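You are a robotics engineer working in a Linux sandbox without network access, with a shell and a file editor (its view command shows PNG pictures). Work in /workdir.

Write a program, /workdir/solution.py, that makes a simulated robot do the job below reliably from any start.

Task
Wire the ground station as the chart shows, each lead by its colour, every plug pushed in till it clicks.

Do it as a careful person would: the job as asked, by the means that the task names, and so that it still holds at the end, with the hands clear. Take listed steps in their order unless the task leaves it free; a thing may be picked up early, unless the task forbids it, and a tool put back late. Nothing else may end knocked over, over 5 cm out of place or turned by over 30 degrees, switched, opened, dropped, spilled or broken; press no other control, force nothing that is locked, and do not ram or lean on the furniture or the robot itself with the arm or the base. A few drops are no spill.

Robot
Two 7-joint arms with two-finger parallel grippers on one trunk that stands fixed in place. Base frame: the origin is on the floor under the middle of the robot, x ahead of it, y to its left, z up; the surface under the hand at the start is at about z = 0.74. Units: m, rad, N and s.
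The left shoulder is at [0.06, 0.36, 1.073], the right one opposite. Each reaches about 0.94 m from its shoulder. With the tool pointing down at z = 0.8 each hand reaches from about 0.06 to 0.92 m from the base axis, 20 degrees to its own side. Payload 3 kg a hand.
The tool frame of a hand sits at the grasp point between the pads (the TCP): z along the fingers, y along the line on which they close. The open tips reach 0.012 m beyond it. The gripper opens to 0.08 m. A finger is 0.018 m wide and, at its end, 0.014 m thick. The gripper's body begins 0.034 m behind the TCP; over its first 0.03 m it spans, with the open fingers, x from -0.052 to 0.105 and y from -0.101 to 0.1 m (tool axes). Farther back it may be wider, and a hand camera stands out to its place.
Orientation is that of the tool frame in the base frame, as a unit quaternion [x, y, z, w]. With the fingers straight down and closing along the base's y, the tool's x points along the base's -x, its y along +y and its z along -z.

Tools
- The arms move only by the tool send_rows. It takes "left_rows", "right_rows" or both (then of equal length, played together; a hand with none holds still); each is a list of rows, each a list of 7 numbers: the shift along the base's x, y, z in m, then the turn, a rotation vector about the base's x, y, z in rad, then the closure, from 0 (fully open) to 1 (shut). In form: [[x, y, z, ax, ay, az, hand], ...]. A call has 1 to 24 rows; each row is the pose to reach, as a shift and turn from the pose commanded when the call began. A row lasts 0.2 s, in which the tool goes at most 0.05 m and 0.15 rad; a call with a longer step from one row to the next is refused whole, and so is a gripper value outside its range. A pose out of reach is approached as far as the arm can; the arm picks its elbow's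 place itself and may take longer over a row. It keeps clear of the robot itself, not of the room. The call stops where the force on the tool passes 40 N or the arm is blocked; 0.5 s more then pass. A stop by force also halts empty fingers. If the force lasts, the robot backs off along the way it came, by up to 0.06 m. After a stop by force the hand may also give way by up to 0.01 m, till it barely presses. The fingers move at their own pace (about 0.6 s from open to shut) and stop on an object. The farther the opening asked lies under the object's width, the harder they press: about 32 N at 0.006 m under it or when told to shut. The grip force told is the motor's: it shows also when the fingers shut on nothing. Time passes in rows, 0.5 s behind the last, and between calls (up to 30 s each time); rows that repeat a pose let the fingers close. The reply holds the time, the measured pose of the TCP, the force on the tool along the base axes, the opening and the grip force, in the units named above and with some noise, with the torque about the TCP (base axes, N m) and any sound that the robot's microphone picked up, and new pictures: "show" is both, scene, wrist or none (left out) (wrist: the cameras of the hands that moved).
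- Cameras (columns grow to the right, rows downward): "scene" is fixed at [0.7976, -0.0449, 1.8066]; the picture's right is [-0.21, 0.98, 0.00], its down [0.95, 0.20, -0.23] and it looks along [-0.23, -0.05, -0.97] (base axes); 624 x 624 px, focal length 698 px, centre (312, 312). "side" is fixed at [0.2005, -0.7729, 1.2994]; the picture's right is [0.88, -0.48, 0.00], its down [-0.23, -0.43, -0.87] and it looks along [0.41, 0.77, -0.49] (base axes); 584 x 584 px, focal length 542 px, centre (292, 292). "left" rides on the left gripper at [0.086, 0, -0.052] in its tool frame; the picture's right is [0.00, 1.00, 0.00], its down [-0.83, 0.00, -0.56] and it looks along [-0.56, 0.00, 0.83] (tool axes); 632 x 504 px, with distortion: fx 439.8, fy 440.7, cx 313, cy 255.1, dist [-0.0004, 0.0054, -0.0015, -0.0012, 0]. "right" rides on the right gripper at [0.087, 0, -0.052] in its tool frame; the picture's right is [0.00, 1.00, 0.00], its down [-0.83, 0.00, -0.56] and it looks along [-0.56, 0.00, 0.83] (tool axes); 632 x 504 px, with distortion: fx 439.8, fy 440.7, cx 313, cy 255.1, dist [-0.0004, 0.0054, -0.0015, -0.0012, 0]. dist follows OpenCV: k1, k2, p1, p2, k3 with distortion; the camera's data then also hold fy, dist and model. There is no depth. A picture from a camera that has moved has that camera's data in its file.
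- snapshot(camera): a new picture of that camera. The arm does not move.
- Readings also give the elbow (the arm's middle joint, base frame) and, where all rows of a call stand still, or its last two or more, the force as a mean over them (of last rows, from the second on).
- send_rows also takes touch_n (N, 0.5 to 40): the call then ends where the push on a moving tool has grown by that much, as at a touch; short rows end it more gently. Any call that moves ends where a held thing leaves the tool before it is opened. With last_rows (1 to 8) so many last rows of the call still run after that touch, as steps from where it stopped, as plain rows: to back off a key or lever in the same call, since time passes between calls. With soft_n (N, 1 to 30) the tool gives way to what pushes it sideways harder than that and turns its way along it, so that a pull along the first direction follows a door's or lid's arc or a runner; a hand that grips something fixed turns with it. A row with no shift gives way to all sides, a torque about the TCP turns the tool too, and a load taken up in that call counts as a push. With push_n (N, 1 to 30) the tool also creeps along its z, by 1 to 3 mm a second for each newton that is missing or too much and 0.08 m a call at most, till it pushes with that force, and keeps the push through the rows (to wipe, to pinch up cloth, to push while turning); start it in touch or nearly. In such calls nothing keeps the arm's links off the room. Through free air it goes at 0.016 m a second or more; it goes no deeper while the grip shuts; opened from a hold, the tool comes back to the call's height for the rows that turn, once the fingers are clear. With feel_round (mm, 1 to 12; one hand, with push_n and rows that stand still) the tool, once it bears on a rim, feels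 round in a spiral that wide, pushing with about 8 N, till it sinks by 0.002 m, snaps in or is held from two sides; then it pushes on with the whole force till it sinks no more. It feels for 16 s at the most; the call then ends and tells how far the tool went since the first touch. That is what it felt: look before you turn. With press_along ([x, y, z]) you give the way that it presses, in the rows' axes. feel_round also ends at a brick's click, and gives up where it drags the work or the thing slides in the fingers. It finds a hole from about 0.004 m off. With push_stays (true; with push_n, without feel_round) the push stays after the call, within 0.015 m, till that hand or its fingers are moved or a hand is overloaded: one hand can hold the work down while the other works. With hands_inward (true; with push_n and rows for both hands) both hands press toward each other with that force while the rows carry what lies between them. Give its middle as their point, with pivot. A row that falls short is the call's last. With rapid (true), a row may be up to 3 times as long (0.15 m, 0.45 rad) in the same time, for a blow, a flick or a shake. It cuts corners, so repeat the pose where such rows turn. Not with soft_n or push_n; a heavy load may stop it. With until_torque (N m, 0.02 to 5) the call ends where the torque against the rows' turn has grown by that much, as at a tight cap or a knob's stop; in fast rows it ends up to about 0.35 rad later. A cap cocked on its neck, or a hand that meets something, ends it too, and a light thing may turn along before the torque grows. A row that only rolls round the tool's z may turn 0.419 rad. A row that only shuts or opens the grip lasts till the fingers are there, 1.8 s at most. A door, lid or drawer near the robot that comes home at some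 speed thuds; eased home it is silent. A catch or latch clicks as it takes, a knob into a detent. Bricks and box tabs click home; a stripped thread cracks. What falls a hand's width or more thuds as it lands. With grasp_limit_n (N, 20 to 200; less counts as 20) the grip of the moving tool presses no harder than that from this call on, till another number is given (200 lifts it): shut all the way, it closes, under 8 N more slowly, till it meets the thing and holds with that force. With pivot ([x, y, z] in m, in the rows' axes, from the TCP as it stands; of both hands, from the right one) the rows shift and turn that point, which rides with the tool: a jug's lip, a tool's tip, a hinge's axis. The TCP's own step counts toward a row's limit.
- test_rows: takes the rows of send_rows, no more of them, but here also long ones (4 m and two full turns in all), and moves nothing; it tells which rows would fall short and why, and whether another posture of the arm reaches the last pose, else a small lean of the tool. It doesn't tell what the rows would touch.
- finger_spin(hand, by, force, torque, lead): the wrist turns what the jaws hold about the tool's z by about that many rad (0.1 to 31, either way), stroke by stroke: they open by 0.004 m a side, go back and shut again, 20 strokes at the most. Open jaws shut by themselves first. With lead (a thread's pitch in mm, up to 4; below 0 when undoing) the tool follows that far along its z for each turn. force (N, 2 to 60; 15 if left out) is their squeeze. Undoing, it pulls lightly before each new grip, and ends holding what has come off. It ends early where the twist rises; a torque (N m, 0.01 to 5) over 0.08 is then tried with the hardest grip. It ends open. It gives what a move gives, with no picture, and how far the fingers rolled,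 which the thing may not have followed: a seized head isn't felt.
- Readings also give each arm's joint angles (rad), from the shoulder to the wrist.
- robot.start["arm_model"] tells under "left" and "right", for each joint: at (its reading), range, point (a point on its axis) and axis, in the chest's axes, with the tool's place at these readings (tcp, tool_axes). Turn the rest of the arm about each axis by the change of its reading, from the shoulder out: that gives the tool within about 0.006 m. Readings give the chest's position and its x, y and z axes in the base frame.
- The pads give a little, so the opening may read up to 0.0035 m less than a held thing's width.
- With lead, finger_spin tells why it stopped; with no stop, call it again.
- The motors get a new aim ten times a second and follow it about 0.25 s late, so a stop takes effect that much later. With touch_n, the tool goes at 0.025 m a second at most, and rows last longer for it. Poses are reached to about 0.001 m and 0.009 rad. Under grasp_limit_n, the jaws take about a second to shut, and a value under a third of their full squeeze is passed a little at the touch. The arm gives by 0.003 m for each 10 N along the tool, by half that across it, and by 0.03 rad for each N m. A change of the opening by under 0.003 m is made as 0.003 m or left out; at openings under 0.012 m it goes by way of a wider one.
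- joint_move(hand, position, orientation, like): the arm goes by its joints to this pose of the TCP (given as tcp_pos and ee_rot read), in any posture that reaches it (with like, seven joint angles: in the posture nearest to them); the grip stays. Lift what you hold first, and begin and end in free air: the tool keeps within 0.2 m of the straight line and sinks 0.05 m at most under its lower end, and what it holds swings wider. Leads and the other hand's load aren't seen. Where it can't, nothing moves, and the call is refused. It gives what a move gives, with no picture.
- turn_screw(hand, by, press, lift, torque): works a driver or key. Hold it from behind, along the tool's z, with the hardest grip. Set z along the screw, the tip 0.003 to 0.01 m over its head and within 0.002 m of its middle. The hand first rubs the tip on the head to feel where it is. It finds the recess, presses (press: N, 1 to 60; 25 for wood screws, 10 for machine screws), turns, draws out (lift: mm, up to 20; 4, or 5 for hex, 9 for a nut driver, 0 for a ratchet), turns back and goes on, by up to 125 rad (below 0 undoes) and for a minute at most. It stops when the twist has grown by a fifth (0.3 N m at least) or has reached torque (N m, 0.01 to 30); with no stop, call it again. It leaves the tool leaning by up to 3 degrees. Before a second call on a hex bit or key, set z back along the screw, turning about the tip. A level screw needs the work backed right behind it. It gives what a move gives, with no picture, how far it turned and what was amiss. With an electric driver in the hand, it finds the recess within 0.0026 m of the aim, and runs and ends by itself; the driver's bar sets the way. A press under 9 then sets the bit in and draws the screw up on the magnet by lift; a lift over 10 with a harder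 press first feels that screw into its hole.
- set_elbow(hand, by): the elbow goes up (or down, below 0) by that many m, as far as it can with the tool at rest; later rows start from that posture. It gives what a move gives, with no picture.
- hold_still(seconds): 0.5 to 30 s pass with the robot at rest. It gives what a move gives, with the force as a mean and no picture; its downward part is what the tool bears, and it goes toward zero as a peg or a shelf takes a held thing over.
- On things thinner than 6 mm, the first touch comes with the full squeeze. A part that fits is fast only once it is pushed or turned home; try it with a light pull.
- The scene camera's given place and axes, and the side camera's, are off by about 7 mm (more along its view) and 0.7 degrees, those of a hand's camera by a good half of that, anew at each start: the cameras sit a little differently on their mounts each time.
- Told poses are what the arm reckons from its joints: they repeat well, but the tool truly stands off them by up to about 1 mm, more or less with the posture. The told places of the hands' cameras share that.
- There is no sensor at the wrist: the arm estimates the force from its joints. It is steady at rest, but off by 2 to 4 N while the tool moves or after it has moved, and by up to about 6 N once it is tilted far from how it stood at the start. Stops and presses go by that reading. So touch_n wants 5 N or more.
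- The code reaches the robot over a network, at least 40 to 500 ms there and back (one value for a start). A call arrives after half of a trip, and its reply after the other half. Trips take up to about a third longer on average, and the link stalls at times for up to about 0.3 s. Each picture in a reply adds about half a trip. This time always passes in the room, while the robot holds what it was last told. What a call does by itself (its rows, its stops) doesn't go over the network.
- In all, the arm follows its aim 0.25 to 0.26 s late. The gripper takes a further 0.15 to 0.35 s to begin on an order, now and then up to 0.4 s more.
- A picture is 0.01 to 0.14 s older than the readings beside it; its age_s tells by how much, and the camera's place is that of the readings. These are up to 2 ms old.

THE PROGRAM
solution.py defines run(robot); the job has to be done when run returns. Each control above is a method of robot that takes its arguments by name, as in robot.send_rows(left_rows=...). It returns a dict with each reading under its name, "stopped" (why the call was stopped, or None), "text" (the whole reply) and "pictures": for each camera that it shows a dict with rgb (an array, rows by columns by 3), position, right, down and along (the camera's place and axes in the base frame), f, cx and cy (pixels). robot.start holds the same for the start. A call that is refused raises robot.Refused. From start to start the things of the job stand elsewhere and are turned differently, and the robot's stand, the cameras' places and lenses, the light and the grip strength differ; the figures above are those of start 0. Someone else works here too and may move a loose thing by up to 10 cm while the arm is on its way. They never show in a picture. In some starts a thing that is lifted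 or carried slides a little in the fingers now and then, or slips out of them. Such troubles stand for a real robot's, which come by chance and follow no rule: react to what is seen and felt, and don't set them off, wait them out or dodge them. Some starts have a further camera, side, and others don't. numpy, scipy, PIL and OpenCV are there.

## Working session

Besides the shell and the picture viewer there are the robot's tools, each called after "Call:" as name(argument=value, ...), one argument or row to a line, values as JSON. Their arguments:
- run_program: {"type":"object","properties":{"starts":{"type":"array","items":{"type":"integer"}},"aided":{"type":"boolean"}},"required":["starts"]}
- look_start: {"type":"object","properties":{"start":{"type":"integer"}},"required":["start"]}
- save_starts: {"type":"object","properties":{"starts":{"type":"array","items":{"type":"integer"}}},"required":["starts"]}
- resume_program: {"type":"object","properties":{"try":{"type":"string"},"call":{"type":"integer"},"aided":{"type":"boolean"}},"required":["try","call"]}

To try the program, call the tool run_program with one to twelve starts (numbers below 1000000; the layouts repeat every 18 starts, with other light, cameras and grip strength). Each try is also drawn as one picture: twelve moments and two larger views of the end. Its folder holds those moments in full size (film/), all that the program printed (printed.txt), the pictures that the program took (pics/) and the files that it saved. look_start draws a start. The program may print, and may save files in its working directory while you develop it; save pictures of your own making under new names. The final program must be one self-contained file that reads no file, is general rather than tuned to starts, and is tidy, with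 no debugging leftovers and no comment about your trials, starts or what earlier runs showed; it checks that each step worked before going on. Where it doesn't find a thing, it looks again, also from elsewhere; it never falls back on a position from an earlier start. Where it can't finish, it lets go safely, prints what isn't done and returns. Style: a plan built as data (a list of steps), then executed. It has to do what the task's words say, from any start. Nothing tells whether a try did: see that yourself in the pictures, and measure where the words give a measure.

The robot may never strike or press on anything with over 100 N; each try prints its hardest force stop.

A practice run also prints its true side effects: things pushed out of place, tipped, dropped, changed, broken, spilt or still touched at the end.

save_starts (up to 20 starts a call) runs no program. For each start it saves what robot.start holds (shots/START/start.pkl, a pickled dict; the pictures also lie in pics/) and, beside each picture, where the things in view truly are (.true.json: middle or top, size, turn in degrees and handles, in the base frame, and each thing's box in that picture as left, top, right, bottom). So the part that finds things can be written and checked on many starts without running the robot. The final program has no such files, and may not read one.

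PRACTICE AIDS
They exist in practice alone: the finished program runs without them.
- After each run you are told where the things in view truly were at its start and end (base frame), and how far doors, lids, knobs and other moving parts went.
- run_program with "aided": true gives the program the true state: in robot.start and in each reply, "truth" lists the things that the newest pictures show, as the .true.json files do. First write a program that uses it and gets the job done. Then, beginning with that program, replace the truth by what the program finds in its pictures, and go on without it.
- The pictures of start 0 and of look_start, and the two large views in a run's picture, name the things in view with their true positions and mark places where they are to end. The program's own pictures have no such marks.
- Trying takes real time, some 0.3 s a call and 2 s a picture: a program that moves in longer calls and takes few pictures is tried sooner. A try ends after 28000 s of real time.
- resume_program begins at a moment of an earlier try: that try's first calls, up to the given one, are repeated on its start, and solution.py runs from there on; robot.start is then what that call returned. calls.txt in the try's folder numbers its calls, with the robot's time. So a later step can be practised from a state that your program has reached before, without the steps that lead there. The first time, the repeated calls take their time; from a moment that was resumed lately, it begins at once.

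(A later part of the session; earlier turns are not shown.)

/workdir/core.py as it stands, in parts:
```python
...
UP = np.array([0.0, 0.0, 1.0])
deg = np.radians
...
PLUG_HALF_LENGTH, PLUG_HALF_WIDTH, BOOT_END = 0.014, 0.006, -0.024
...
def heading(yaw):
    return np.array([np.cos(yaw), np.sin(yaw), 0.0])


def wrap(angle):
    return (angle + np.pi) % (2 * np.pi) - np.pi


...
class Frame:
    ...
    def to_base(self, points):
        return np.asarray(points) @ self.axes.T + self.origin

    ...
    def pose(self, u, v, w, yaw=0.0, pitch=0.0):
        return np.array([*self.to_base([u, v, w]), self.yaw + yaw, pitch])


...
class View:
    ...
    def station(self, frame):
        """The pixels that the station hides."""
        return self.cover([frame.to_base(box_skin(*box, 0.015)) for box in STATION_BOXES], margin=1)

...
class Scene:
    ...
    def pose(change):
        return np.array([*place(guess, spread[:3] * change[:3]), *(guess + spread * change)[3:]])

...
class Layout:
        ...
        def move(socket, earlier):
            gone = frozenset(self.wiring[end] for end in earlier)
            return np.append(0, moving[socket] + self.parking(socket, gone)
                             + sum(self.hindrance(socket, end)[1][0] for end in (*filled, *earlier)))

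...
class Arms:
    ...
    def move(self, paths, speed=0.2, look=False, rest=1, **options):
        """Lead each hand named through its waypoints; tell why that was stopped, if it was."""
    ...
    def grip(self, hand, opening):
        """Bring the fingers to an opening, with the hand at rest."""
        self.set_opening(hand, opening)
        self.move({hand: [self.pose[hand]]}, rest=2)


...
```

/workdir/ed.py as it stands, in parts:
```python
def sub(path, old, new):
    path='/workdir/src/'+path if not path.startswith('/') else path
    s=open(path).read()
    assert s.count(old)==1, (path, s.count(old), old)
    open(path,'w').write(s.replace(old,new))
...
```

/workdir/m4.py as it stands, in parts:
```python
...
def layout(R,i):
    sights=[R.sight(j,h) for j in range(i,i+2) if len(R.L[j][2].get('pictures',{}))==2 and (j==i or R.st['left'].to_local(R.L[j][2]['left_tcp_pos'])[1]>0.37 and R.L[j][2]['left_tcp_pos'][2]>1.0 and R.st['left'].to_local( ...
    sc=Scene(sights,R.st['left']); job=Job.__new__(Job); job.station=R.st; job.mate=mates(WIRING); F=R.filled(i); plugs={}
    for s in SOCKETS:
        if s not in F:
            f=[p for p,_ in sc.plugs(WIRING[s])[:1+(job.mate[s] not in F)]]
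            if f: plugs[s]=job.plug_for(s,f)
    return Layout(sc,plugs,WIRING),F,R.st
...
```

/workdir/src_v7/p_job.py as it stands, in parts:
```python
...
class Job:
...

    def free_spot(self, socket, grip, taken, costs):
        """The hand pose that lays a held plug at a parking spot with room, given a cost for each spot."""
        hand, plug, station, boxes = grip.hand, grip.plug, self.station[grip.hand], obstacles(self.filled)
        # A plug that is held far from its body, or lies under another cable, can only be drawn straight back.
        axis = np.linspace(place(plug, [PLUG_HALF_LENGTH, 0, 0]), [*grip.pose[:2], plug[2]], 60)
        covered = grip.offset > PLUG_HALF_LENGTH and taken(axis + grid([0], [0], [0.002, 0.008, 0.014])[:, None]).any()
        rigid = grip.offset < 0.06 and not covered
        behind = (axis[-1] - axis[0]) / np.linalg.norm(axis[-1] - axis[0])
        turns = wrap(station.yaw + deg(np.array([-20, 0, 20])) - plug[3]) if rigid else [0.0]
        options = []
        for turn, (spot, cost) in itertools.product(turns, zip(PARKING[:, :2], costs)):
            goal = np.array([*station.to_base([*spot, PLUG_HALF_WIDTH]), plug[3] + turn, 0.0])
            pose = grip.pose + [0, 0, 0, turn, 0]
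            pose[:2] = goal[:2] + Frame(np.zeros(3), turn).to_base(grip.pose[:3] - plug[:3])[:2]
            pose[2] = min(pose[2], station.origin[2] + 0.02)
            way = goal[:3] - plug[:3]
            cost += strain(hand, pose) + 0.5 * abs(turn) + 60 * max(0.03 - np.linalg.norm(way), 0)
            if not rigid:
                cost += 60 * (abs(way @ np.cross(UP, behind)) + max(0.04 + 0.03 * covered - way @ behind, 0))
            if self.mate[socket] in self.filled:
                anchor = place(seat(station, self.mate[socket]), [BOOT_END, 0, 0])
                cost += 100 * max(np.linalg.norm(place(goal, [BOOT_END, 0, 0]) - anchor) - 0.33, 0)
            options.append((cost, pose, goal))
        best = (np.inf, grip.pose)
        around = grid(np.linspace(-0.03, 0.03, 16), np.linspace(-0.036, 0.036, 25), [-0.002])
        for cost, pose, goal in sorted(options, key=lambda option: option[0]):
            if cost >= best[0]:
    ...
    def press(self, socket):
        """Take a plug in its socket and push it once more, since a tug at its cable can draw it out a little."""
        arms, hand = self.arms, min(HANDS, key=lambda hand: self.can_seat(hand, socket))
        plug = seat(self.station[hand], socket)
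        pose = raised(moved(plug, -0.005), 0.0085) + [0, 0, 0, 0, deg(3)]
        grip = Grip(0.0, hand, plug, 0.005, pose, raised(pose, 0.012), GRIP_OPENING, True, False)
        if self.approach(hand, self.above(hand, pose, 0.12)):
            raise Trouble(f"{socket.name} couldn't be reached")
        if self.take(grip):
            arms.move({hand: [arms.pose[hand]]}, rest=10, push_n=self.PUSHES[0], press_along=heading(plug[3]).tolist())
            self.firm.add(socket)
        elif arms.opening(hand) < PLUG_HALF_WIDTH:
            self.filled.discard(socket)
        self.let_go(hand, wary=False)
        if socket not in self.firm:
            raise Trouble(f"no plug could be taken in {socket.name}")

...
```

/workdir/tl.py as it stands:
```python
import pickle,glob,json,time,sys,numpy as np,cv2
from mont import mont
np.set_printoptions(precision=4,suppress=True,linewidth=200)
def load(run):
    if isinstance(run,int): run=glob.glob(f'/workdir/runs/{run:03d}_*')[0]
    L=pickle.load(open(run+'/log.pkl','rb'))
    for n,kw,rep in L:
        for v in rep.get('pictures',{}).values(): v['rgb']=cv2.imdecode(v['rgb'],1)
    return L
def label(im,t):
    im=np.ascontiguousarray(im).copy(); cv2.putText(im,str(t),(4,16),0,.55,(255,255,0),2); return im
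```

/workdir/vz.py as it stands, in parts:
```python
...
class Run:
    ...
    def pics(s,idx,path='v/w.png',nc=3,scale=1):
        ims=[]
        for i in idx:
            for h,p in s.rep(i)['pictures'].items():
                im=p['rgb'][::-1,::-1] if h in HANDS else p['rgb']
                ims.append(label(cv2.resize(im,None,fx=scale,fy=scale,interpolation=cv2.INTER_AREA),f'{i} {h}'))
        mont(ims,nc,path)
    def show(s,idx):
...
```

Call:
run_program(
  starts=[96,101,105,109,112,116],
  aided=true,
)

```text
start 96: the program ran to its end; ended at 1320 s after 507 calls; force stops 0; side effects: none; picture: runs/017_start96/film.png
truly, at the start (base frame, m): yellow lead middle [0.459, 0.184, 0.743]; yellow plug middle [0.593, 0.147, 0.746], turned -124.0 degrees; yellow plug middle [0.542, 0.073, 0.746], turned -124.0 degrees; green lead middle [0.559, -0.442, 0.743]; green plug middle [0.686, -0.39, 0.746], turned -87.0 degrees; green plug middle [0.691, -0.48, 0.746], turned -87.0 degrees; white lead middle [0.432, -0.232, 0.743]; white plug middle [0.565, -0.193, 0.746], turned -92.0 degrees; white plug middle [0.561, -0.282, 0.746], turned -92.0 degrees; red lead middle [0.475, 0.343, 0.743]; red plug middle [0.607, 0.309, 0.746], turned -124.0 degrees; red plug middle [0.557, 0.234, 0.746], turned -124.0 degrees; blue lead middle [0.385, -0.075, 0.743]; blue plug middle [0.505, -0.009, 0.746], turned -81.0 degrees; blue plug middle [0.52, -0.098, 0.746], turned -81.0 degrees; wiring chart middle [0.867, 0.067, 0.873], turned -87.0 degrees
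truly, at the end (base frame, m): yellow lead middle [0.5, 0.12, 0.759]; yellow plug middle [0.628, 0.169, 0.782], turned -90.0 degrees; yellow plug middle [0.628, 0.097, 0.782], turned -90.0 degrees; green lead middle [0.503, -0.046, 0.76]; green plug middle [0.626, 0.045, 0.782], turned -90.0 degrees; green plug middle [0.626, -0.127, 0.782], turned -90.0 degrees; white lead middle [0.521, -0.141, 0.76]; white plug middle [0.628, -0.007, 0.782], turned -90.0 degrees; white plug middle [0.628, -0.252, 0.782], turned -90.0 degrees; red lead middle [0.54, 0.08, 0.769]; red plug middle [0.626, 0.221, 0.782], turned -90.0 degrees; red plug middle [0.626, -0.075, 0.782], turned -90.0 degrees; blue lead middle [0.509, -0.205, 0.762]; blue plug middle [0.626, -0.179, 0.782], turned -90.0 degrees; blue plug middle [0.626, -0.304, 0.782], turned -90.0 degrees
real 1254s cpu 78s; All plugs are in. | robot 1320.2

start 101: the program ran to its end; ended at 1116 s after 448 calls; force stops 0; side effects: none; picture: runs/017_start101/film.png
truly, at the start (base frame, m): yellow lead middle [0.34, 0.217, 0.743]; yellow plug middle [0.473, 0.179, 0.746], turned -124.0 degrees; yellow plug middle [0.422, 0.105, 0.746], turned -124.0 degrees; green lead middle [0.419, -0.347, 0.744]; green plug middle [0.553, -0.316, 0.746], turned -91.0 degrees; green plug middle [0.541, -0.406, 0.746], turned -98.0 degrees; white lead middle [0.429, -0.249, 0.743]; white plug middle [0.555, -0.193, 0.746], turned -84.0 degrees; white plug middle [0.564, -0.282, 0.746], turned -85.0 degrees; red lead middle [0.351, 0.301, 0.743]; red plug middle [0.466, 0.376, 0.746], turned -76.0 degrees; red plug middle [0.488, 0.289, 0.746], turned -77.0 degrees; blue lead middle [0.394, -0.13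, 0.743]; blue plug middle [0.492, -0.035, 0.746], turned -65.0 degrees; blue plug middle [0.53, -0.117, 0.746], turned -65.0 degrees; wiring chart middle [0.84, 0.011, 0.873], turned -94.0 degrees
truly, at the end (base frame, m): yellow lead middle [0.449, 0.177, 0.76]; yellow plug middle [0.578, 0.219, 0.782], turned -90.0 degrees; yellow plug middle [0.578, 0.147, 0.782], turned -90.0 degrees; green lead middle [0.453, 0.003, 0.76]; green plug middle [0.576, 0.095, 0.782], turned -90.0 degrees; green plug middle [0.576, -0.077, 0.782], turned -90.0 degrees; white lead middle [0.464, -0.097, 0.762]; white plug middle [0.578, 0.043, 0.782], turned -90.0 degrees; white plug middle [0.578, -0.202, 0.782], turned -90.0 degrees; red lead middle [0.469, 0.124, 0.764]; red plug middle [0.576, 0.271, 0.782], turned -90.0 degrees; red plug middle [0.576, -0.025, 0.782], turned -90.0 degrees; blue lead middle [0.456, -0.163, 0.76]; blue plug middle [0.576, -0.129, 0.782], turned -90.0 degrees; blue plug middle [0.576, -0.254, 0.782], turned -90.0 degrees
real 1026s cpu 67s; All plugs are in. | robot 1116.1

start 105: the program ran to its end; ended at 1161 s after 446 calls; force stops 0; side effects: none; picture: runs/017_start105/film.png
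truly, at the start (base frame, m): yellow lead middle [0.457, 0.208, 0.743]; yellow plug middle [0.594, 0.226, 0.746], turned -101.0 degrees; yellow plug middle [0.577, 0.138, 0.746], turned -101.0 degrees; green lead middle [0.381, -0.335, 0.743]; green plug middle [0.48, -0.241, 0.746], turned -66.0 degrees; green plug middle [0.517, -0.323, 0.746], turned -66.0 degrees; white lead middle [0.443, -0.025, 0.743]; white plug middle [0.58, 0.004, 0.746], turned -97.0 degrees; white plug middle [0.567, -0.085, 0.746], turned -97.0 degrees; red lead middle [0.579, 0.351, 0.743]; red plug middle [0.676, 0.432, 0.746], turned -59.0 degrees; red plug middle [0.722, 0.355, 0.746], turned -59.0 degrees; blue lead middle [0.43, 0.006, 0.743]; blue plug middle [0.559, 0.048, 0.746], turned -92.0 degrees; blue plug middle [0.56, -0.042, 0.746], turned -93.0 degrees; wiring chart middle [0.872, 0.074, 0.873], turned -93.0 degrees
truly, at the end (base frame, m): yellow lead middle [0.501, 0.179, 0.76]; yellow plug middle [0.628, 0.219, 0.782], turned -90.0 degrees; yellow plug middle [0.628, 0.147, 0.782], turned -90.0 degrees; green lead middle [0.503, 0.012, 0.76]; green plug middle [0.626, 0.095, 0.782], turned -90.0 degrees; green plug middle [0.626, -0.077, 0.782], turned -90.0 degrees; white lead middle [0.514, -0.097, 0.76]; white plug middle [0.628, 0.043, 0.782], turned -90.0 degrees; white plug middle [0.628, -0.202, 0.782], turned -90.0 degrees; red lead middle [0.521, 0.132, 0.765]; red plug middle [0.626, 0.271, 0.782], turned -90.0 degrees; red plug middle [0.626, -0.025, 0.782], turned -90.0 degrees; blue lead middle [0.507, -0.16, 0.762]; blue plug middle [0.626, -0.129, 0.782], turned -90.0 degrees; blue plug middle [0.626, -0.254, 0.782], turned -90.0 degrees
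real 1074s cpu 84s; All plugs are in. | robot 1161.3

start 109: the program ran to its end; ended at 1170 s after 417 calls; force stops 0; side effects: none; picture: runs/017_start109/film.png
truly, at the start (base frame, m): yellow lead middle [0.461, 0.284, 0.743]; yellow plug middle [0.605, 0.278, 0.746], turned -110.0 degrees; yellow plug middle [0.562, 0.198, 0.746], turned -106.0 degrees; green lead middle [0.482, -0.21, 0.743]; green plug middle [0.615, -0.179, 0.746], turned -96.0 degrees; green plug middle [0.606, -0.269, 0.746], turned -96.0 degrees; white lead middle [0.396, -0.023, 0.744]; white plug middle [0.532, -0.002, 0.747], turned -99.0 degrees; white plug middle [0.519, -0.087, 0.746], turned -104.0 degrees; red lead middle [0.436, 0.339, 0.744]; red plug middle [0.553, 0.408, 0.746], turned -78.0 degrees; red plug middle [0.572, 0.32, 0.747], turned -78.0 degrees; blue lead middle [0.476, -0.034, 0.743]; blue plug middle [0.59, 0.041, 0.746], turned -76.0 degrees; blue plug middle [0.612, -0.047, 0.746], turned -76.0 degrees
truly, at the end (base frame, m): yellow lead middle [0.501, 0.269, 0.758]; yellow plug middle [0.628, 0.319, 0.782], turned -90.0 degrees; yellow plug middle [0.628, 0.247, 0.782], turned -90.0 degrees; green lead middle [0.502, 0.111, 0.761]; green plug middle [0.626, 0.195, 0.782], turned -90.0 degrees; green plug middle [0.626, 0.023, 0.782], turned -90.0 degrees; white lead middle [0.515, 0.0, 0.762]; white plug middle [0.628, 0.143, 0.782], turned -90.0 degrees; white plug middle [0.628, -0.102, 0.782], turned -90.0 degrees; red lead middle [0.522, 0.237, 0.765]; red plug middle [0.626, 0.371, 0.782], turned -90.0 degrees; red plug middle [0.626, 0.075, 0.782], turned -90.0 degrees; blue lead middle [0.506, -0.064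, 0.76]; blue plug middle [0.626, -0.029, 0.782], turned -90.0 degrees; blue plug middle [0.626, -0.154, 0.782], turned -90.0 degrees
real 1080s cpu 70s; All plugs are in. | robot 1170.3

start 112: the program ran to its end; ended at 1511 s after 500 calls; force stops 0; side effects: none; picture: runs/017_start112/film.png
truly, at the start (base frame, m): yellow lead middle [0.385, 0.31, 0.743]; yellow plug middle [0.522, 0.287, 0.746], turned -118.0 degrees; yellow plug middle [0.479, 0.208, 0.746], turned -118.0 degrees; green lead middle [0.396, -0.172, 0.743]; green plug middle [0.526, -0.13, 0.746], turned -91.0 degrees; green plug middle [0.524, -0.22, 0.746], turned -91.0 degrees; white lead middle [0.331, 0.021, 0.743]; white plug middle [0.465, 0.013, 0.746], turned -106.0 degrees; white plug middle [0.442, -0.063, 0.746], turned -114.0 degrees; red lead middle [0.482, 0.439, 0.743]; red plug middle [0.58, 0.535, 0.746], turned -65.0 degrees; red plug middle [0.618, 0.454, 0.746], turned -65.0 degrees; blue lead middle [0.424, 0.1, 0.743]; blue plug middle [0.551, 0.152, 0.746], turned -86.0 degrees; blue plug middle [0.555, 0.062, 0.746], turned -93.0 degrees
truly, at the end (base frame, m): yellow lead middle [0.45, 0.296, 0.759]; yellow plug middle [0.578, 0.319, 0.782], turned -90.0 degrees; yellow plug middle [0.578, 0.247, 0.782], turned -90.0 degrees; green lead middle [0.453, 0.113, 0.76]; green plug middle [0.576, 0.195, 0.782], turned -90.0 degrees; green plug middle [0.576, 0.023, 0.783], turned -90.0 degrees; white lead middle [0.461, 0.021, 0.759]; white plug middle [0.578, 0.143, 0.782], turned -90.0 degrees; white plug middle [0.578, -0.102, 0.782], turned -90.0 degrees; red lead middle [0.469, 0.223, 0.765]; red plug middle [0.576, 0.371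, 0.782], turned -90.0 degrees; red plug middle [0.576, 0.075, 0.782], turned -90.0 degrees; blue lead middle [0.45, -0.094, 0.76]; blue plug middle [0.576, -0.029, 0.782], turned -90.0 degrees; blue plug middle [0.576, -0.154, 0.782], turned -90.0 degrees
real 1245s cpu 79s; All plugs are in. | robot 1510.6

start 116: the program ran to its end; ended at 1051 s after 404 calls; force stops 0; side effects: none; picture: runs/017_start116/film.png
truly, at the start (base frame, m): yellow lead middle [0.524, 0.1, 0.743]; yellow plug middle [0.627, 0.193, 0.746], turned -67.0 degrees; yellow plug middle [0.663, 0.111, 0.746], turned -67.0 degrees; green lead middle [0.365, -0.206, 0.741]; green plug middle [0.502, -0.206, 0.746], turned -109.0 degrees; green plug middle [0.472, -0.291, 0.746], turned -109.0 degrees; white lead middle [0.463, -0.205, 0.743]; white plug middle [0.601, -0.194, 0.746], turned -104.0 degrees; white plug middle [0.579, -0.281, 0.746], turned -104.0 degrees; red lead middle [0.511, 0.36, 0.743]; red plug middle [0.645, 0.333, 0.746], turned -120.0 degrees; red plug middle [0.6, 0.256, 0.746], turned -120.0 degrees; blue lead middle [0.49, -0.055, 0.743]; blue plug middle [0.584, 0.045, 0.746], turned -62.0 degrees; blue plug middle [0.626, -0.035, 0.746], turned -62.0 degrees
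truly, at the end (base frame, m): yellow lead middle [0.552, 0.111, 0.759]; yellow plug middle [0.678, 0.169, 0.782], turned -90.0 degrees; yellow plug middle [0.678, 0.097, 0.782], turned -89.0 degrees; green lead middle [0.553, -0.038, 0.76]; green plug middle [0.676, 0.045, 0.782], turned -90.0 degrees; green plug middle [0.676, -0.127, 0.782], turned -90.0 degrees; white lead middle [0.561, -0.131, 0.76]; white plug middle [0.678, -0.007, 0.782], turned -90.0 degrees; white plug middle [0.678, -0.252, 0.782], turned -90.0 degrees; red lead middle [0.569, 0.075, 0.765]; red plug middle [0.676, 0.221, 0.782], turned -90.0 degrees; red plug middle [0.676, -0.075, 0.782], turned -90.0 degrees; blue lead middle [0.55, -0.242, 0.76]; blue plug middle [0.676, -0.179, 0.782], turned -90.0 degrees; blue plug middle [0.676, -0.304, 0.782], turned -90.0 degrees
real 965s cpu 63s; All plugs are in. | robot 1051.0
```

```bash
cd /workdir; python3 tr.py '017_start*' | grep -v "held \[\|INSPECT\|put_back\|push_home -> True" | cut -c1-130
```

```text
== 017_start101
  ok: d9b
    20 WIRE #1yellow
    22 choose_grip -> (G(0 L [-120 172 15 -34° 3°] off2 D))
    30 DROPPED at [-110 179 80 -28° 3°] 0.0
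    30 carry -> False
    34 choose_grip -> (G(0 L [-99 169 15 -26° 3°] off2 D))
  ok: 2y d6g d3g d4wt d8wt
    105 WIRE #4white
    107 choose_grip -> (G(0 R [-99 -195 14 -3° 3°] off2 D))
    115 DROPPED at [-86 -115 79 -2° 3°] 0.0
    115 carry -> False
    119 choose_grip -> (G(0 R [-58 -121 15 19° 11°] off7 D))
    126 < None thud
    127 DROPPED at [-64 1 79 4° 11°] 0.0
    127 carry -> False
    131 choose_grip -> (G(1 L [-57 -3 16 10° 11°] off7 D))
  ok: 8w 9b 7b 3g 6g d0r 5r 0r
    254 PRESS #0red
    261 < None pop
    264 PULLED #3green
  ok: p p
    296 PRESS #3green
    302 take -> None
    305 Step press failed: no plug could be taken in RECORDER DC IN
    306 WIRE #3green
    308 choose_grip -> (G(5 L [-79 79 13 11° 3°] off56 shift))
    313 free_spot -> [-155 75 13 5° 3°]
    319 choose_grip -> (G(0 L [-102 81 15 3° 3°] off2 D))
  ok: p p p p p p p p p p
    448 All plugs are in.
== 017_start105
  ok: d7b d7b d6g d3g 8w
    75 WIRE #4white
    77 choose_grip -> (G(0 L [-62 -6 15 9° 3°] off2 D))
    85 DROPPED at [-62 -6 69 9° 3°] 0.0
    85 carry -> False
    89 choose_grip -> (G(1 L [-53 -1 16 8° 11°] off2 D))
    102 WIRE #9blue
    104 choose_grip -> (G(0 R [-81 -49 15 -6° 3°] off2 D))
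    111 < None thud
    112 DROPPED at [-79 -61 78 -6° 2°] 0.0
    112 carry -> False
    116 choose_grip -> (G(0 R [-74 -54 15 -3° 3°] off2 D))
  ok: 7b
    144 WIRE #1yellow
    146 choose_grip -> (G(0 L [-54 219 16 -11° 11°] off7 D))
    154 DROPPED at [-54 219 80 -11° 11°] 0.0
    154 carry -> False
    158 choose_grip -> (G(1 L [-54 222 16 6° 11°] off12 D))
  ok: 2y 3g 6g d0r d5rt 5r 0r
    272 PRESS #0red
    279 < None pop
    282 PULLED #1yellow
    294 PRESS #1yellow
    300 take -> None
    303 Step press failed: no plug could be taken in RECEIVER OUT
  ok: d1yt 1y p p p p p p p p p p
    446 All plugs are in.
== 017_start109
  ok: d6g d3gt d3g 4w 8wc d9bt
    83 WIRE #9blue
    85 choose_grip -> (G(0 R [-98 -142 15 -12° 3°] off2 D))
    92 < None thud
    93 DROPPED at [-98 -142 80 -12° 3°] 0.0
    93 carry -> False
    97 choose_grip -> (G(0 R [-87 -145 15 -2° 3°] off2 D))
    105 DROPPED at [-87 -145 58 -2° 3°] 0.0
    105 carry -> False
    109 choose_grip -> (G(0 R [-83 -153 15 -8° 3°] off2 D))
  ok: 7b
    134 WIRE #0red
    136 choose_grip -> (G(0 L [-88 299 15 12° 3°] off2 D))
    144 DROPPED at [-88 299 58 12° 3°] 0.0
    144 carry -> False
    148 choose_grip -> (G(0 L [-84 299 15 11° 3°] off2 D))
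  ok: 5r d1y 1y 2y 3g
    228 WIRE #6green
    230 choose_grip -> (G(1 R [-156 -306 15 -64° 3°] off2 D))
    247 PRESS #0red
    254 < None pop
    257 PULLED #1yellow
    267 PRESS #1yellow
    273 take -> None
    276 Step press failed: no plug could be taken in RECEIVER OUT
    277 WIRE #1yellow
    279 choose_grip -> (G(5 L [-81 231 13 -13° 3°] off56 shift side))
    284 free_spot -> [-156 193 13 0° 3°]
    285 < l row11 touch None
    287 < l row5 touch None
    289 shift -> False
    291 choose_grip -> (G(0 L [-99 223 15 -16° 3°] off2 D))
    303 PRESS #0red
    312 < l row2 touch None
  ok: p p p p p p p p p
    417 All plugs are in.
== 017_start112
  ok: d1y 1y
    34 WIRE #2yellow
    36 choose_grip -> (G(0 L [-113 100 15 -27° 3°] off2 D))
    43 < None thud
    44 DROPPED at [-96 113 80 -18° 3°] 0.0
    44 carry -> False
    48 choose_grip -> (G(0 L [-86 108 15 -24° 3°] off2 D))
    55 < None thud
    56 DROPPED at [-73 123 80 -12° 3°] 0.0
    56 carry -> False
    60 choose_grip -> (G(0 L [-69 119 18 -20° 3°] off7 D))
  ok: d7b d9bt d6g d3g 4w
    136 WIRE #8white
    138 choose_grip -> (G(0 R [-148 -171 14 -34° 3°] off2 D))
    146 DROPPED at [-70 -206 79 -4° 3°] 0.0
    146 carry -> False
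    150 choose_grip -> (G(1 R [-55 -196 15 -9° 11°] off7 D))
  ok: 9b 7b 3g 6g d5rt d0r 5r 0r
    279 PRESS #0red
    286 < None pop
    289 PULLED #6green
  ok: p p p p p
    351 PRESS #6green
    357 take -> None
    360 Step press failed: no plug could be taken in POWER 5 V
    361 WIRE #6green
    363 choose_grip -> (G(5 L [-80 -77 13 -12° 3°] off56 shift))
    368 free_spot -> [-172 -60 13 -20° 3°]
    376 choose_grip -> (G(0 L [-122 -80 15 -20° 3°] off2 D))
  ok: p p p p p p p p p p
    500 All plugs are in.
== 017_start116
  ok: d9b d7b d6g d3g 4w 8w 9b 7b d2yt 2y 1y
    153 WIRE #3green
    155 choose_grip -> (G(0 R [-218 -324 15 -25° 3°] off2 D))
    163 DROPPED at [-206 -291 80 -23° 3°] 0.0
    163 carry -> False
    167 choose_grip -> (G(1 R [-190 -281 18 -17° 3°] off2 D crowded))
  ok: 6g d0r 5r
    220 WIRE #0red
    222 choose_grip -> (G(0 L [-131 364 15 82° 3°] off2 D))
    230 < l row4 sank None
    237 PRESS #0red
    244 < None pop
    247 PULLED #1yellow
    257 PRESS #1yellow
    263 take -> None
    266 Step press failed: no plug could be taken in RECEIVER OUT
  ok: d1yt 1y p p p p p p p p p p
    404 All plugs are in.
== 017_start96
  ok: d7b d4w d8w 4w
    58 WIRE #8white
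    60 choose_grip -> (G(0 R [-97 -209 14 -35° 3°] off2 D))
    68 DROPPED at [-97 -209 79 -35° 3°] 0.0
    68 carry -> False
    72 choose_grip -> (G(0 R [-88 -211 14 -31° 3°] off2 D))
    84 WIRE #9blue
    86 choose_grip -> (G(0 R [-120 -56 14 10° 3°] off2 D))
    94 DROPPED at [-100 -124 79 6° 3°] 0.0
    94 carry -> False
    98 choose_grip -> (G(0 R [-90 -120 14 -8° 3°] off2 D))
    106 DROPPED at [-83 -153 79 -6° 3°] 0.0
    106 carry -> False
    110 choose_grip -> (G(0 R [-72 -151 14 -18° 3°] off2 D))
  ok: 7b d1y d0r d5r 1y 2y d6g d3gt 3g 6g 5r 0r
    280 PRESS #0red
    287 < None pop
    290 PULLED #4white
  ok: p p p
    332 PRESS #4white
    338 take -> None
    341 Step press failed: no plug could be taken in RECORDER OUT
    342 WIRE #4white
    344 choose_grip -> (G(5 R [-105 -36 13 31° 3°] off104 shift))
    349 free_spot -> [-223 -89 13 31° 3°]
    350 < r row12 touch None
    352 < r row6 touch None
    354 shift -> False
    356 choose_grip -> (G(1 R [-120 3 14 15° 3°] off7 D side))
    364 < r row4 sank None
    367 < r row4 sank None
    370 < r row4 sank None
    371 push_home -> False
    371 free_spot -> [-166 -15 14 0° 3°]
    377 choose_grip -> (G(0 R [-145 -15 14 -19° 3°] off2 D))
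  ok: p p p p p p
    453 PRESS #6green
    462 < r row2 touch None
    463 < r row2 touch None
    464 < r row2 touch None
    465 < r row2 touch None
  ok: p
    478 PRESS #8white
    487 < r row3 touch None
  ok: p
    507 All plugs are in.
```

```bash
cd /workdir && python3 - <<'E' 2>&1 | sed 's/ q \[.*//; s/stopped in row/row/' | cut -c1-330
from vz import *
R=Run('017_start96'); R.show(range(362,372)); print(); R.show(range(458,468))
R=Run('015_start91'); R.show(range(117,123))
E
grep "held\|measure" runs/017_start96/trace.txt | sed -n '/^\[36[0-9]/p'; python3 - <<'E'
from vz import *
R=Run('017_start96'); R.pics([362,365,368,504,505],nc=3,scale=0.8)
E
```

```text
362 send_rows {'show': 'wrist', 'touch_n': 10, 'right_rows': 17} 1018.6  
     right [-65.5  34.5  51.2] [0.2 2.9] last row [ 0.0551  0.0309  0.0358 -0.      0.     -0.2658  1.    ] F [-0.5, -0.5, 1.0] w 0.0116
363 send_rows {'touch_n': 10, 'right_rows': 5} 1020.8  
     right [-40.9  35.4  51.1] [0.2 2.9] last row [ 0.0253  0.0004  0.0006 -0.      0.0024 -0.      1.    ] F [-1.1, -0.3, 0.7] w 0.0116
364 send_rows {'push_n': 24.0, 'feel_round': 4, 'press_along': [0.9999983868970833, 0.001796163475680072, 0.0], 'right_rows': 4} 1024.6 row 4 (right hand): it sank and bears again, or is held from two sides; the com 
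     right [-23.1  34.7  51.7] [-0.   2.1] last row [0. 0. 0. 0. 0. 0. 1.] F [-3.2, -0.2, 0.3] w 0.0116
     {'the right tool went since the first touch': [0.0072, 0.0001, 0.0004], 'row 4 (right hand)': 'it sank and bears again, or is held from two sides; the commanded pose is now the measured one'}
365 send_rows {'show': 'wrist', 'touch_n': 25, 'right_rows': 5} 1027.1  
     right [-66.2  34.7  50.7] [0.  2.4] last row [-0.0436 -0.     -0.0003  0.008  -0.014   0.002   1.    ] F [2.3, -0.1, 1.4] w 0.0116
366 send_rows {'touch_n': 10, 'right_rows': 5} 1029.3  
     right [-40.5  34.4  51.2] [0.  2.4] last row [ 0.0258 -0.0003 -0.0003 -0.      0.008  -0.      1.    ] F [-0.3, 0.6, 0.0] w 0.0116
367 send_rows {'push_n': 27.0, 'feel_round': 4, 'press_along': [0.9999983868970833, 0.001796163475680072, 0.0], 'right_rows': 4} 1032.8 row 4 (right hand): it sank and bears again, or is held from two sides; the com 
     right [-23.2  34.7  51.7] [0.2 1.5] last row [0. 0. 0. 0. 0. 0. 1.] F [-5.8, -1.8, 2.6] w 0.0116
     {'the right tool went since the first touch': [0.0095, -0.0003, 0.0009], 'row 4 (right hand)': 'it sank and bears again, or is held from two sides; the commanded pose is now the measured one'}
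368 send_rows {'show': 'wrist', 'touch_n': 25, 'right_rows': 5} 1035.3  
     right [-66.2  33.9  51.1] [0.3 2.4] last row [-0.0436 -0.0004 -0.0006  0.0041 -0.016  -0.0021  1.    ] F [2.3, 0.6, 0.6] w 0.0116
369 send_rows {'touch_n': 10, 'right_rows': 5} 1037.6  
     right [-39.9  34.7  51.5] [0.3 2.4] last row [ 0.0259  0.0002  0.0004 -0.      0.      0.      1.    ] F [-1.0, -0.5, -0.1] w 0.0116
370 send_rows {'push_n': 30.0, 'feel_round': 4, 'press_along': [0.9999983868970833, 0.001796163475680072, 0.0], 'right_rows': 4} 1041.5 row 4 (right hand): it sank and bears again, or is held from two sides; the com 
     right [-23.3  34.9  52.1] [-0.2  1.1] last row [0. 0. 0. 0. 0. 0. 1.] F [-3.6, -1.4, 1.8] w 0.0116
     {'the right tool went since the first touch': [0.0068, 0.0003, 0.0007], 'row 4 (right hand)': 'it sank and bears again, or is held from two sides; the commanded pose is now the measured one'}
371 send_rows {'show': 'wrist', 'touch_n': 25, 'right_rows': 5} 1044.0  
     right [-65.9  34.7  51.5] [0.2 2.3] last row [-0.0437 -0.0004 -0.0005  0.0099 -0.022   0.006   1.    ] F [2.4, -0.7, -0.2] w 0.0116

458 send_rows {'touch_n': 7, 'right_rows': 6} 1230.5  
     right [-19.4 -85.7  50.8] [0.2 2.7] last row [ 0.     0.    -0.012  0.     0.     0.     0.7  ] F [0.9, -1.2, 1.4] w 0.0239
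459 send_rows {'right_rows': 3} 1232.3  
     right [-19.3 -85.6  50.5] [0.2 2.9] last row [0. 0. 0. 0. 0. 0. 1.] F [0.7, -0.2, 1.2] w 0.0116
460 send_rows {'push_n': 24.0, 'press_along': [0.9999983868970833, 0.001796163475680072, 0.0], 'right_rows': 11} 1235.1  
     right [-15.7 -85.4  50.5] [0.2 2.4] last row [0. 0. 0. 0. 0. 0. 1.] F [-23.8, -3.8, 7.6] w 0.0116
461 send_rows {'right_rows': 3} 1236.7  
     right [ -9.3 -85.4  52.5] [0.  2.6] last row [0.     0.     0.     0.0041 0.     0.     0.7   ] F [-10.2, -1.7, 6.9] w 0.0238
462 send_rows {'touch_n': 8, 'right_rows': 4} 1237.8 row 2 (right hand): the force on the tool changed by as much as was asked; the  
     right [ -9.4 -85.1  55.6] [0.  2.7] last row [ 0.      0.      0.0275 -0.002  -0.     -0.      0.7   ] F [-7.8, -2.1, 7.8] w 0.0237
     {'row 2 (right hand)': "the force on the tool changed by as much as was asked; the commanded pose now lies on the row's line, as far along as the tool got"}
463 send_rows {'touch_n': 9, 'right_rows': 4} 1239.2 row 2 (right hand): the force on the tool changed by as much as was asked; the  
     right [ -9.4 -85.8  58.7] [-0.   2.5] last row [ 0.      0.      0.0244 -0.004  -0.     -0.      0.7   ] F [-2.8, -1.0, 3.7] w 0.0234
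     {'row 2 (right hand)': "the force on the tool changed by as much as was asked; the commanded pose now lies on the row's line, as far along as the tool got"}
464 send_rows {'touch_n': 11, 'right_rows': 3} 1240.4 row 2 (right hand): the force on the tool changed by as much as was asked; the  
     right [ -9.5 -86.1  63.2] [0.  2.7] last row [ 0.      0.      0.0213  0.006  -0.      0.      0.7   ] F [-4.4, -1.7, 4.7] w 0.0237
     {'row 2 (right hand)': "the force on the tool changed by as much as was asked; the commanded pose now lies on the row's line, as far along as the tool got"}
465 send_rows {'touch_n': 14, 'right_rows': 3} 1241.6 row 2 (right hand): the force on the tool changed by as much as was asked; the  
     right [ -9.5 -85.7  65.7] [0.  2.5] last row [ 0.      0.      0.0168 -0.002  -0.     -0.      0.7   ] F [-3.6, 0.4, 4.5] w 0.0237
     {'row 2 (right hand)': "the force on the tool changed by as much as was asked; the commanded pose now lies on the row's line, as far along as the tool got"}
466 send_rows {'touch_n': 14, 'right_rows': 4} 1243.6  
     right [-37.4 -82.2  64. ] [0.  2.7] last row [-0.0298  0.0033  0.     -0.002  -0.     -0.      0.7   ] F [2.7, 0.1, 0.6] w 0.0237
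467 send_rows {'right_rows': 4} 1245.0  
     right [-37.3 -83.  139.4] [-0.   3.1] last row [ 0.     0.     0.076 -0.004 -0.    -0.     0.7  ] F [0.6, 0.1, -0.4] w 0.0237
117 send_rows {'show': 'wrist', 'touch_n': 10, 'left_rows': 8} 385.3  
     left [-60.8 -33.6  53.7] [0.  2.7] last row [ 0.0014 -0.0466 -0.0262 -0.      0.     -0.0414  1.    ] F [0.5, 0.3, 0.3] w 0.0117
118 send_rows {'touch_n': 10, 'left_rows': 4} 387.9  
     left [-29.5 -33.5  52.9] [0.  2.7] last row [ 0.0309 -0.0003 -0.0008  0.      0.0044 -0.      1.    ] F [0.2, 0.1, -0.1] w 0.0117
119 send_rows {'push_n': 24.0, 'feel_round': 4, 'press_along': [0.999994555064584, -0.0032999759369805484, 0.0], 'left_rows': 4} 398.0 row 4 (left hand): it sank and bears again, or is held from two sides; the comm 
     left [-15.8 -33.6  54.7] [1.1 0.1] last row [0. 0. 0. 0. 0. 0. 1.] F [2.0, 0.5, -1.5] w 0.0119
     {'the left tool went since the first touch': [0.0055, -0.0005, 0.0015], 'row 4 (left hand)': 'it sank and bears again, or is held from two sides; the commanded pose is now the measured one'}
120 send_rows {'show': 'wrist', 'touch_n': 25, 'left_rows': 6} 400.6  
     left [-61.  -34.1  53.1] [-0.3  2.4] last row [-0.0443  0.0001 -0.0017 -0.0056 -0.046  -0.0234  1.    ] F [0.5, 0.9, 0.7] w 0.0117
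121 send_rows {'touch_n': 10, 'left_rows': 4} 403.1  
     left [-31.2 -33.3  53.7] [-0.3  2.4] last row [ 0.0302  0.0003  0.0007  0.      0.006  -0.      1.    ] F [-0.5, 0.3, 0.3] w 0.0117
122 send_rows {'push_n': 27.0, 'feel_round': 4, 'press_along': [0.999994555064584, -0.0032999759369805484, 0.0], 'left_rows': 4} 408.6 row 4 (left hand): it sank and bears again, or is held from two sides; the comm snap
     left [-13.5 -33.4  54.9] [-0.  0.] last row [0. 0. 0. 0. 0. 0. 1.] F [-2.0, 0.1, 0.6] w 0.0117
     {'the left tool went since the first touch': [0.0078, -0.0003, 0.0005], 'row 4 (left hand)': 'it sank and bears again, or is held from two sides; the commanded pose is now the measured one'}
[362 1018.6]     held [ 0.7 -0.3 -0.9  0.   0.9] 0.086
[362 1018.6]   measure_held -> [-21.5 35.3 51.2 0° 2.9°]
[364 1024.6]    < stopped in row 4 (right hand): it sank and bears again, or is held from two sides; the commanded pose is now the measured one None
[365 1027.1]     held [ 0.9 -0.  -0.4  0.1  0.9] 0.086
[365 1027.1]   measure_held -> [-21.6 34.9 51.0 0° 2.4°]
[367 1032.8]    < stopped in row 4 (right hand): it sank and bears again, or is held from two sides; the commanded pose is now the measured one None
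[368 1035.3]     held [ 1.1 -0.2 -0.9  0.   1.1] 0.086
[368 1035.3]   measure_held -> [-21.8 35.1 51.4 0° 2.4°]
```

View /workdir/v/w.png

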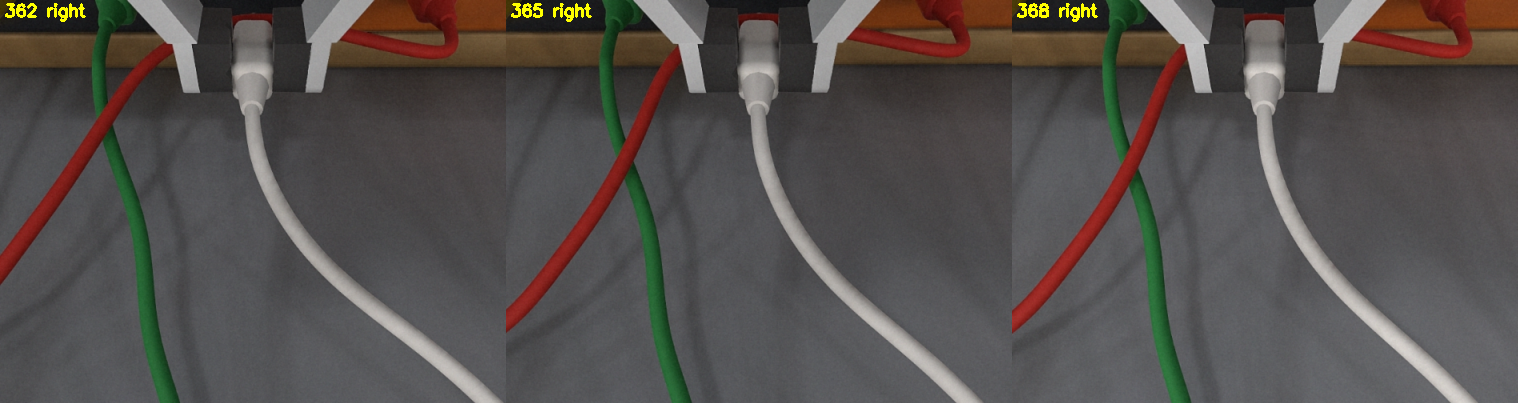

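```bash
cd /workdir && python3 - <<'E'
from ed import *
sub('p_job.py','''            arms.move({hand: [arms.pose[hand]]}, rest=10, push_n=self.PUSHES[0], press_along=heading(plug[3]).tolist())
''','''            # The push is eased off before the fingers open, or the hand would spring forward.
            for push in (self.PUSHES[0], 2.0):
                arms.move({hand: [arms.pose[hand]]}, rest=9, push_n=push, press_along=heading(plug[3]).tolist())
''')
sub('p_job.py','''        turns = wrap(station.yaw + deg(np.array([-20, 0, 20])) - plug[3]) if rigid else [0.0]
''','''        turns = wrap(station.yaw + deg(np.array([-20, 0, 20])) - plug[3]) if rigid else [0.0]
        room = np.inf if grip.offset < PLUG_HALF_LENGTH else self.room_behind(socket, grip, behind)
''')
sub('p_job.py','''            if not rigid:
                cost += 60''','''            cost += 200 * max(way @ behind - room, 0)
            if not rigid:
                cost += 60''')
sub('p_job.py','''    def free_spot(self''','''    def room_behind(self, socket, grip, behind):
        """How far a held cable can be drawn back before the hand meets a lead that is in and lies across it."""
        ways = [self.station[grip.hand].to_base([*crossing, 0]) - grip.pose[:3] for end in self.filled
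                for crossing in self.layout.stacked.get((self.wiring[end], self.wiring[socket]), [])]
        return min((way @ behind - 0.02 for way in ways if way @ behind > abs(way @ np.cross(UP, behind))),
                   default=np.inf)

    def free_spot(self''')
E
./build.sh dev; sed -n '/def free_spot/,/return best\[1\]/p' src/p_job.py
```

```text
    def free_spot(self, socket, grip, taken, costs):
        """The hand pose that lays a held plug at a parking spot with room, given a cost for each spot."""
        hand, plug, station, boxes = grip.hand, grip.plug, self.station[grip.hand], obstacles(self.filled)
        # A plug that is held far from its body, or lies under another cable, can only be drawn straight back.
        axis = np.linspace(place(plug, [PLUG_HALF_LENGTH, 0, 0]), [*grip.pose[:2], plug[2]], 60)
        covered = grip.offset > PLUG_HALF_LENGTH and taken(axis + grid([0], [0], [0.002, 0.008, 0.014])[:, None]).any()
        rigid = grip.offset < 0.06 and not covered
        behind = (axis[-1] - axis[0]) / np.linalg.norm(axis[-1] - axis[0])
        turns = wrap(station.yaw + deg(np.array([-20, 0, 20])) - plug[3]) if rigid else [0.0]
        room = np.inf if grip.offset < PLUG_HALF_LENGTH else self.room_behind(socket, grip, behind)
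        options = []
        for turn, (spot, cost) in itertools.product(turns, zip(PARKING[:, :2], costs)):
            goal = np.array([*station.to_base([*spot, PLUG_HALF_WIDTH]), plug[3] + turn, 0.0])
            pose = grip.pose + [0, 0, 0, turn, 0]
            pose[:2] = goal[:2] + Frame(np.zeros(3), turn).to_base(grip.pose[:3] - plug[:3])[:2]
            pose[2] = min(pose[2], station.origin[2] + 0.02)
            way = goal[:3] - plug[:3]
            cost += strain(hand, pose) + 0.5 * abs(turn) + 60 * max(0.03 - np.linalg.norm(way), 0)
            cost += 200 * max(way @ behind - room, 0)
            if not rigid:
                cost += 60 * (abs(way @ np.cross(UP, behind)) + max(0.04 + 0.03 * covered - way @ behind, 0))
            if self.mate[socket] in self.filled:
                anchor = place(seat(station, self.mate[socket]), [BOOT_END, 0, 0])
                cost += 100 * max(np.linalg.norm(place(goal, [BOOT_END, 0, 0]) - anchor) - 0.33, 0)
            options.append((cost, pose, goal))
        best = (np.inf, grip.pose)
        around = grid(np.linspace(-0.03, 0.03, 16), np.linspace(-0.036, 0.036, 25), [-0.002])
        for cost, pose, goal in sorted(options, key=lambda option: option[0]):
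            if cost >= best[0]:
                break
            cost += 30 * taken(place(goal, around)).mean()
            regrip = np.array([*goal[:2], goal[2] + 0.009, wrap(goal[3]), deg(3)])
            if (cost < best[0] and min(clearance(station, boxes, pose), clearance(station, boxes, regrip)) > 0.008
                    and all(clearance(station, boxes, passed) > 0.002
                            for passed in self.arms.spread(hand, self.shift_path(hand, pose), 0.15))):
                best = (cost, pose)
        return best[1]
```

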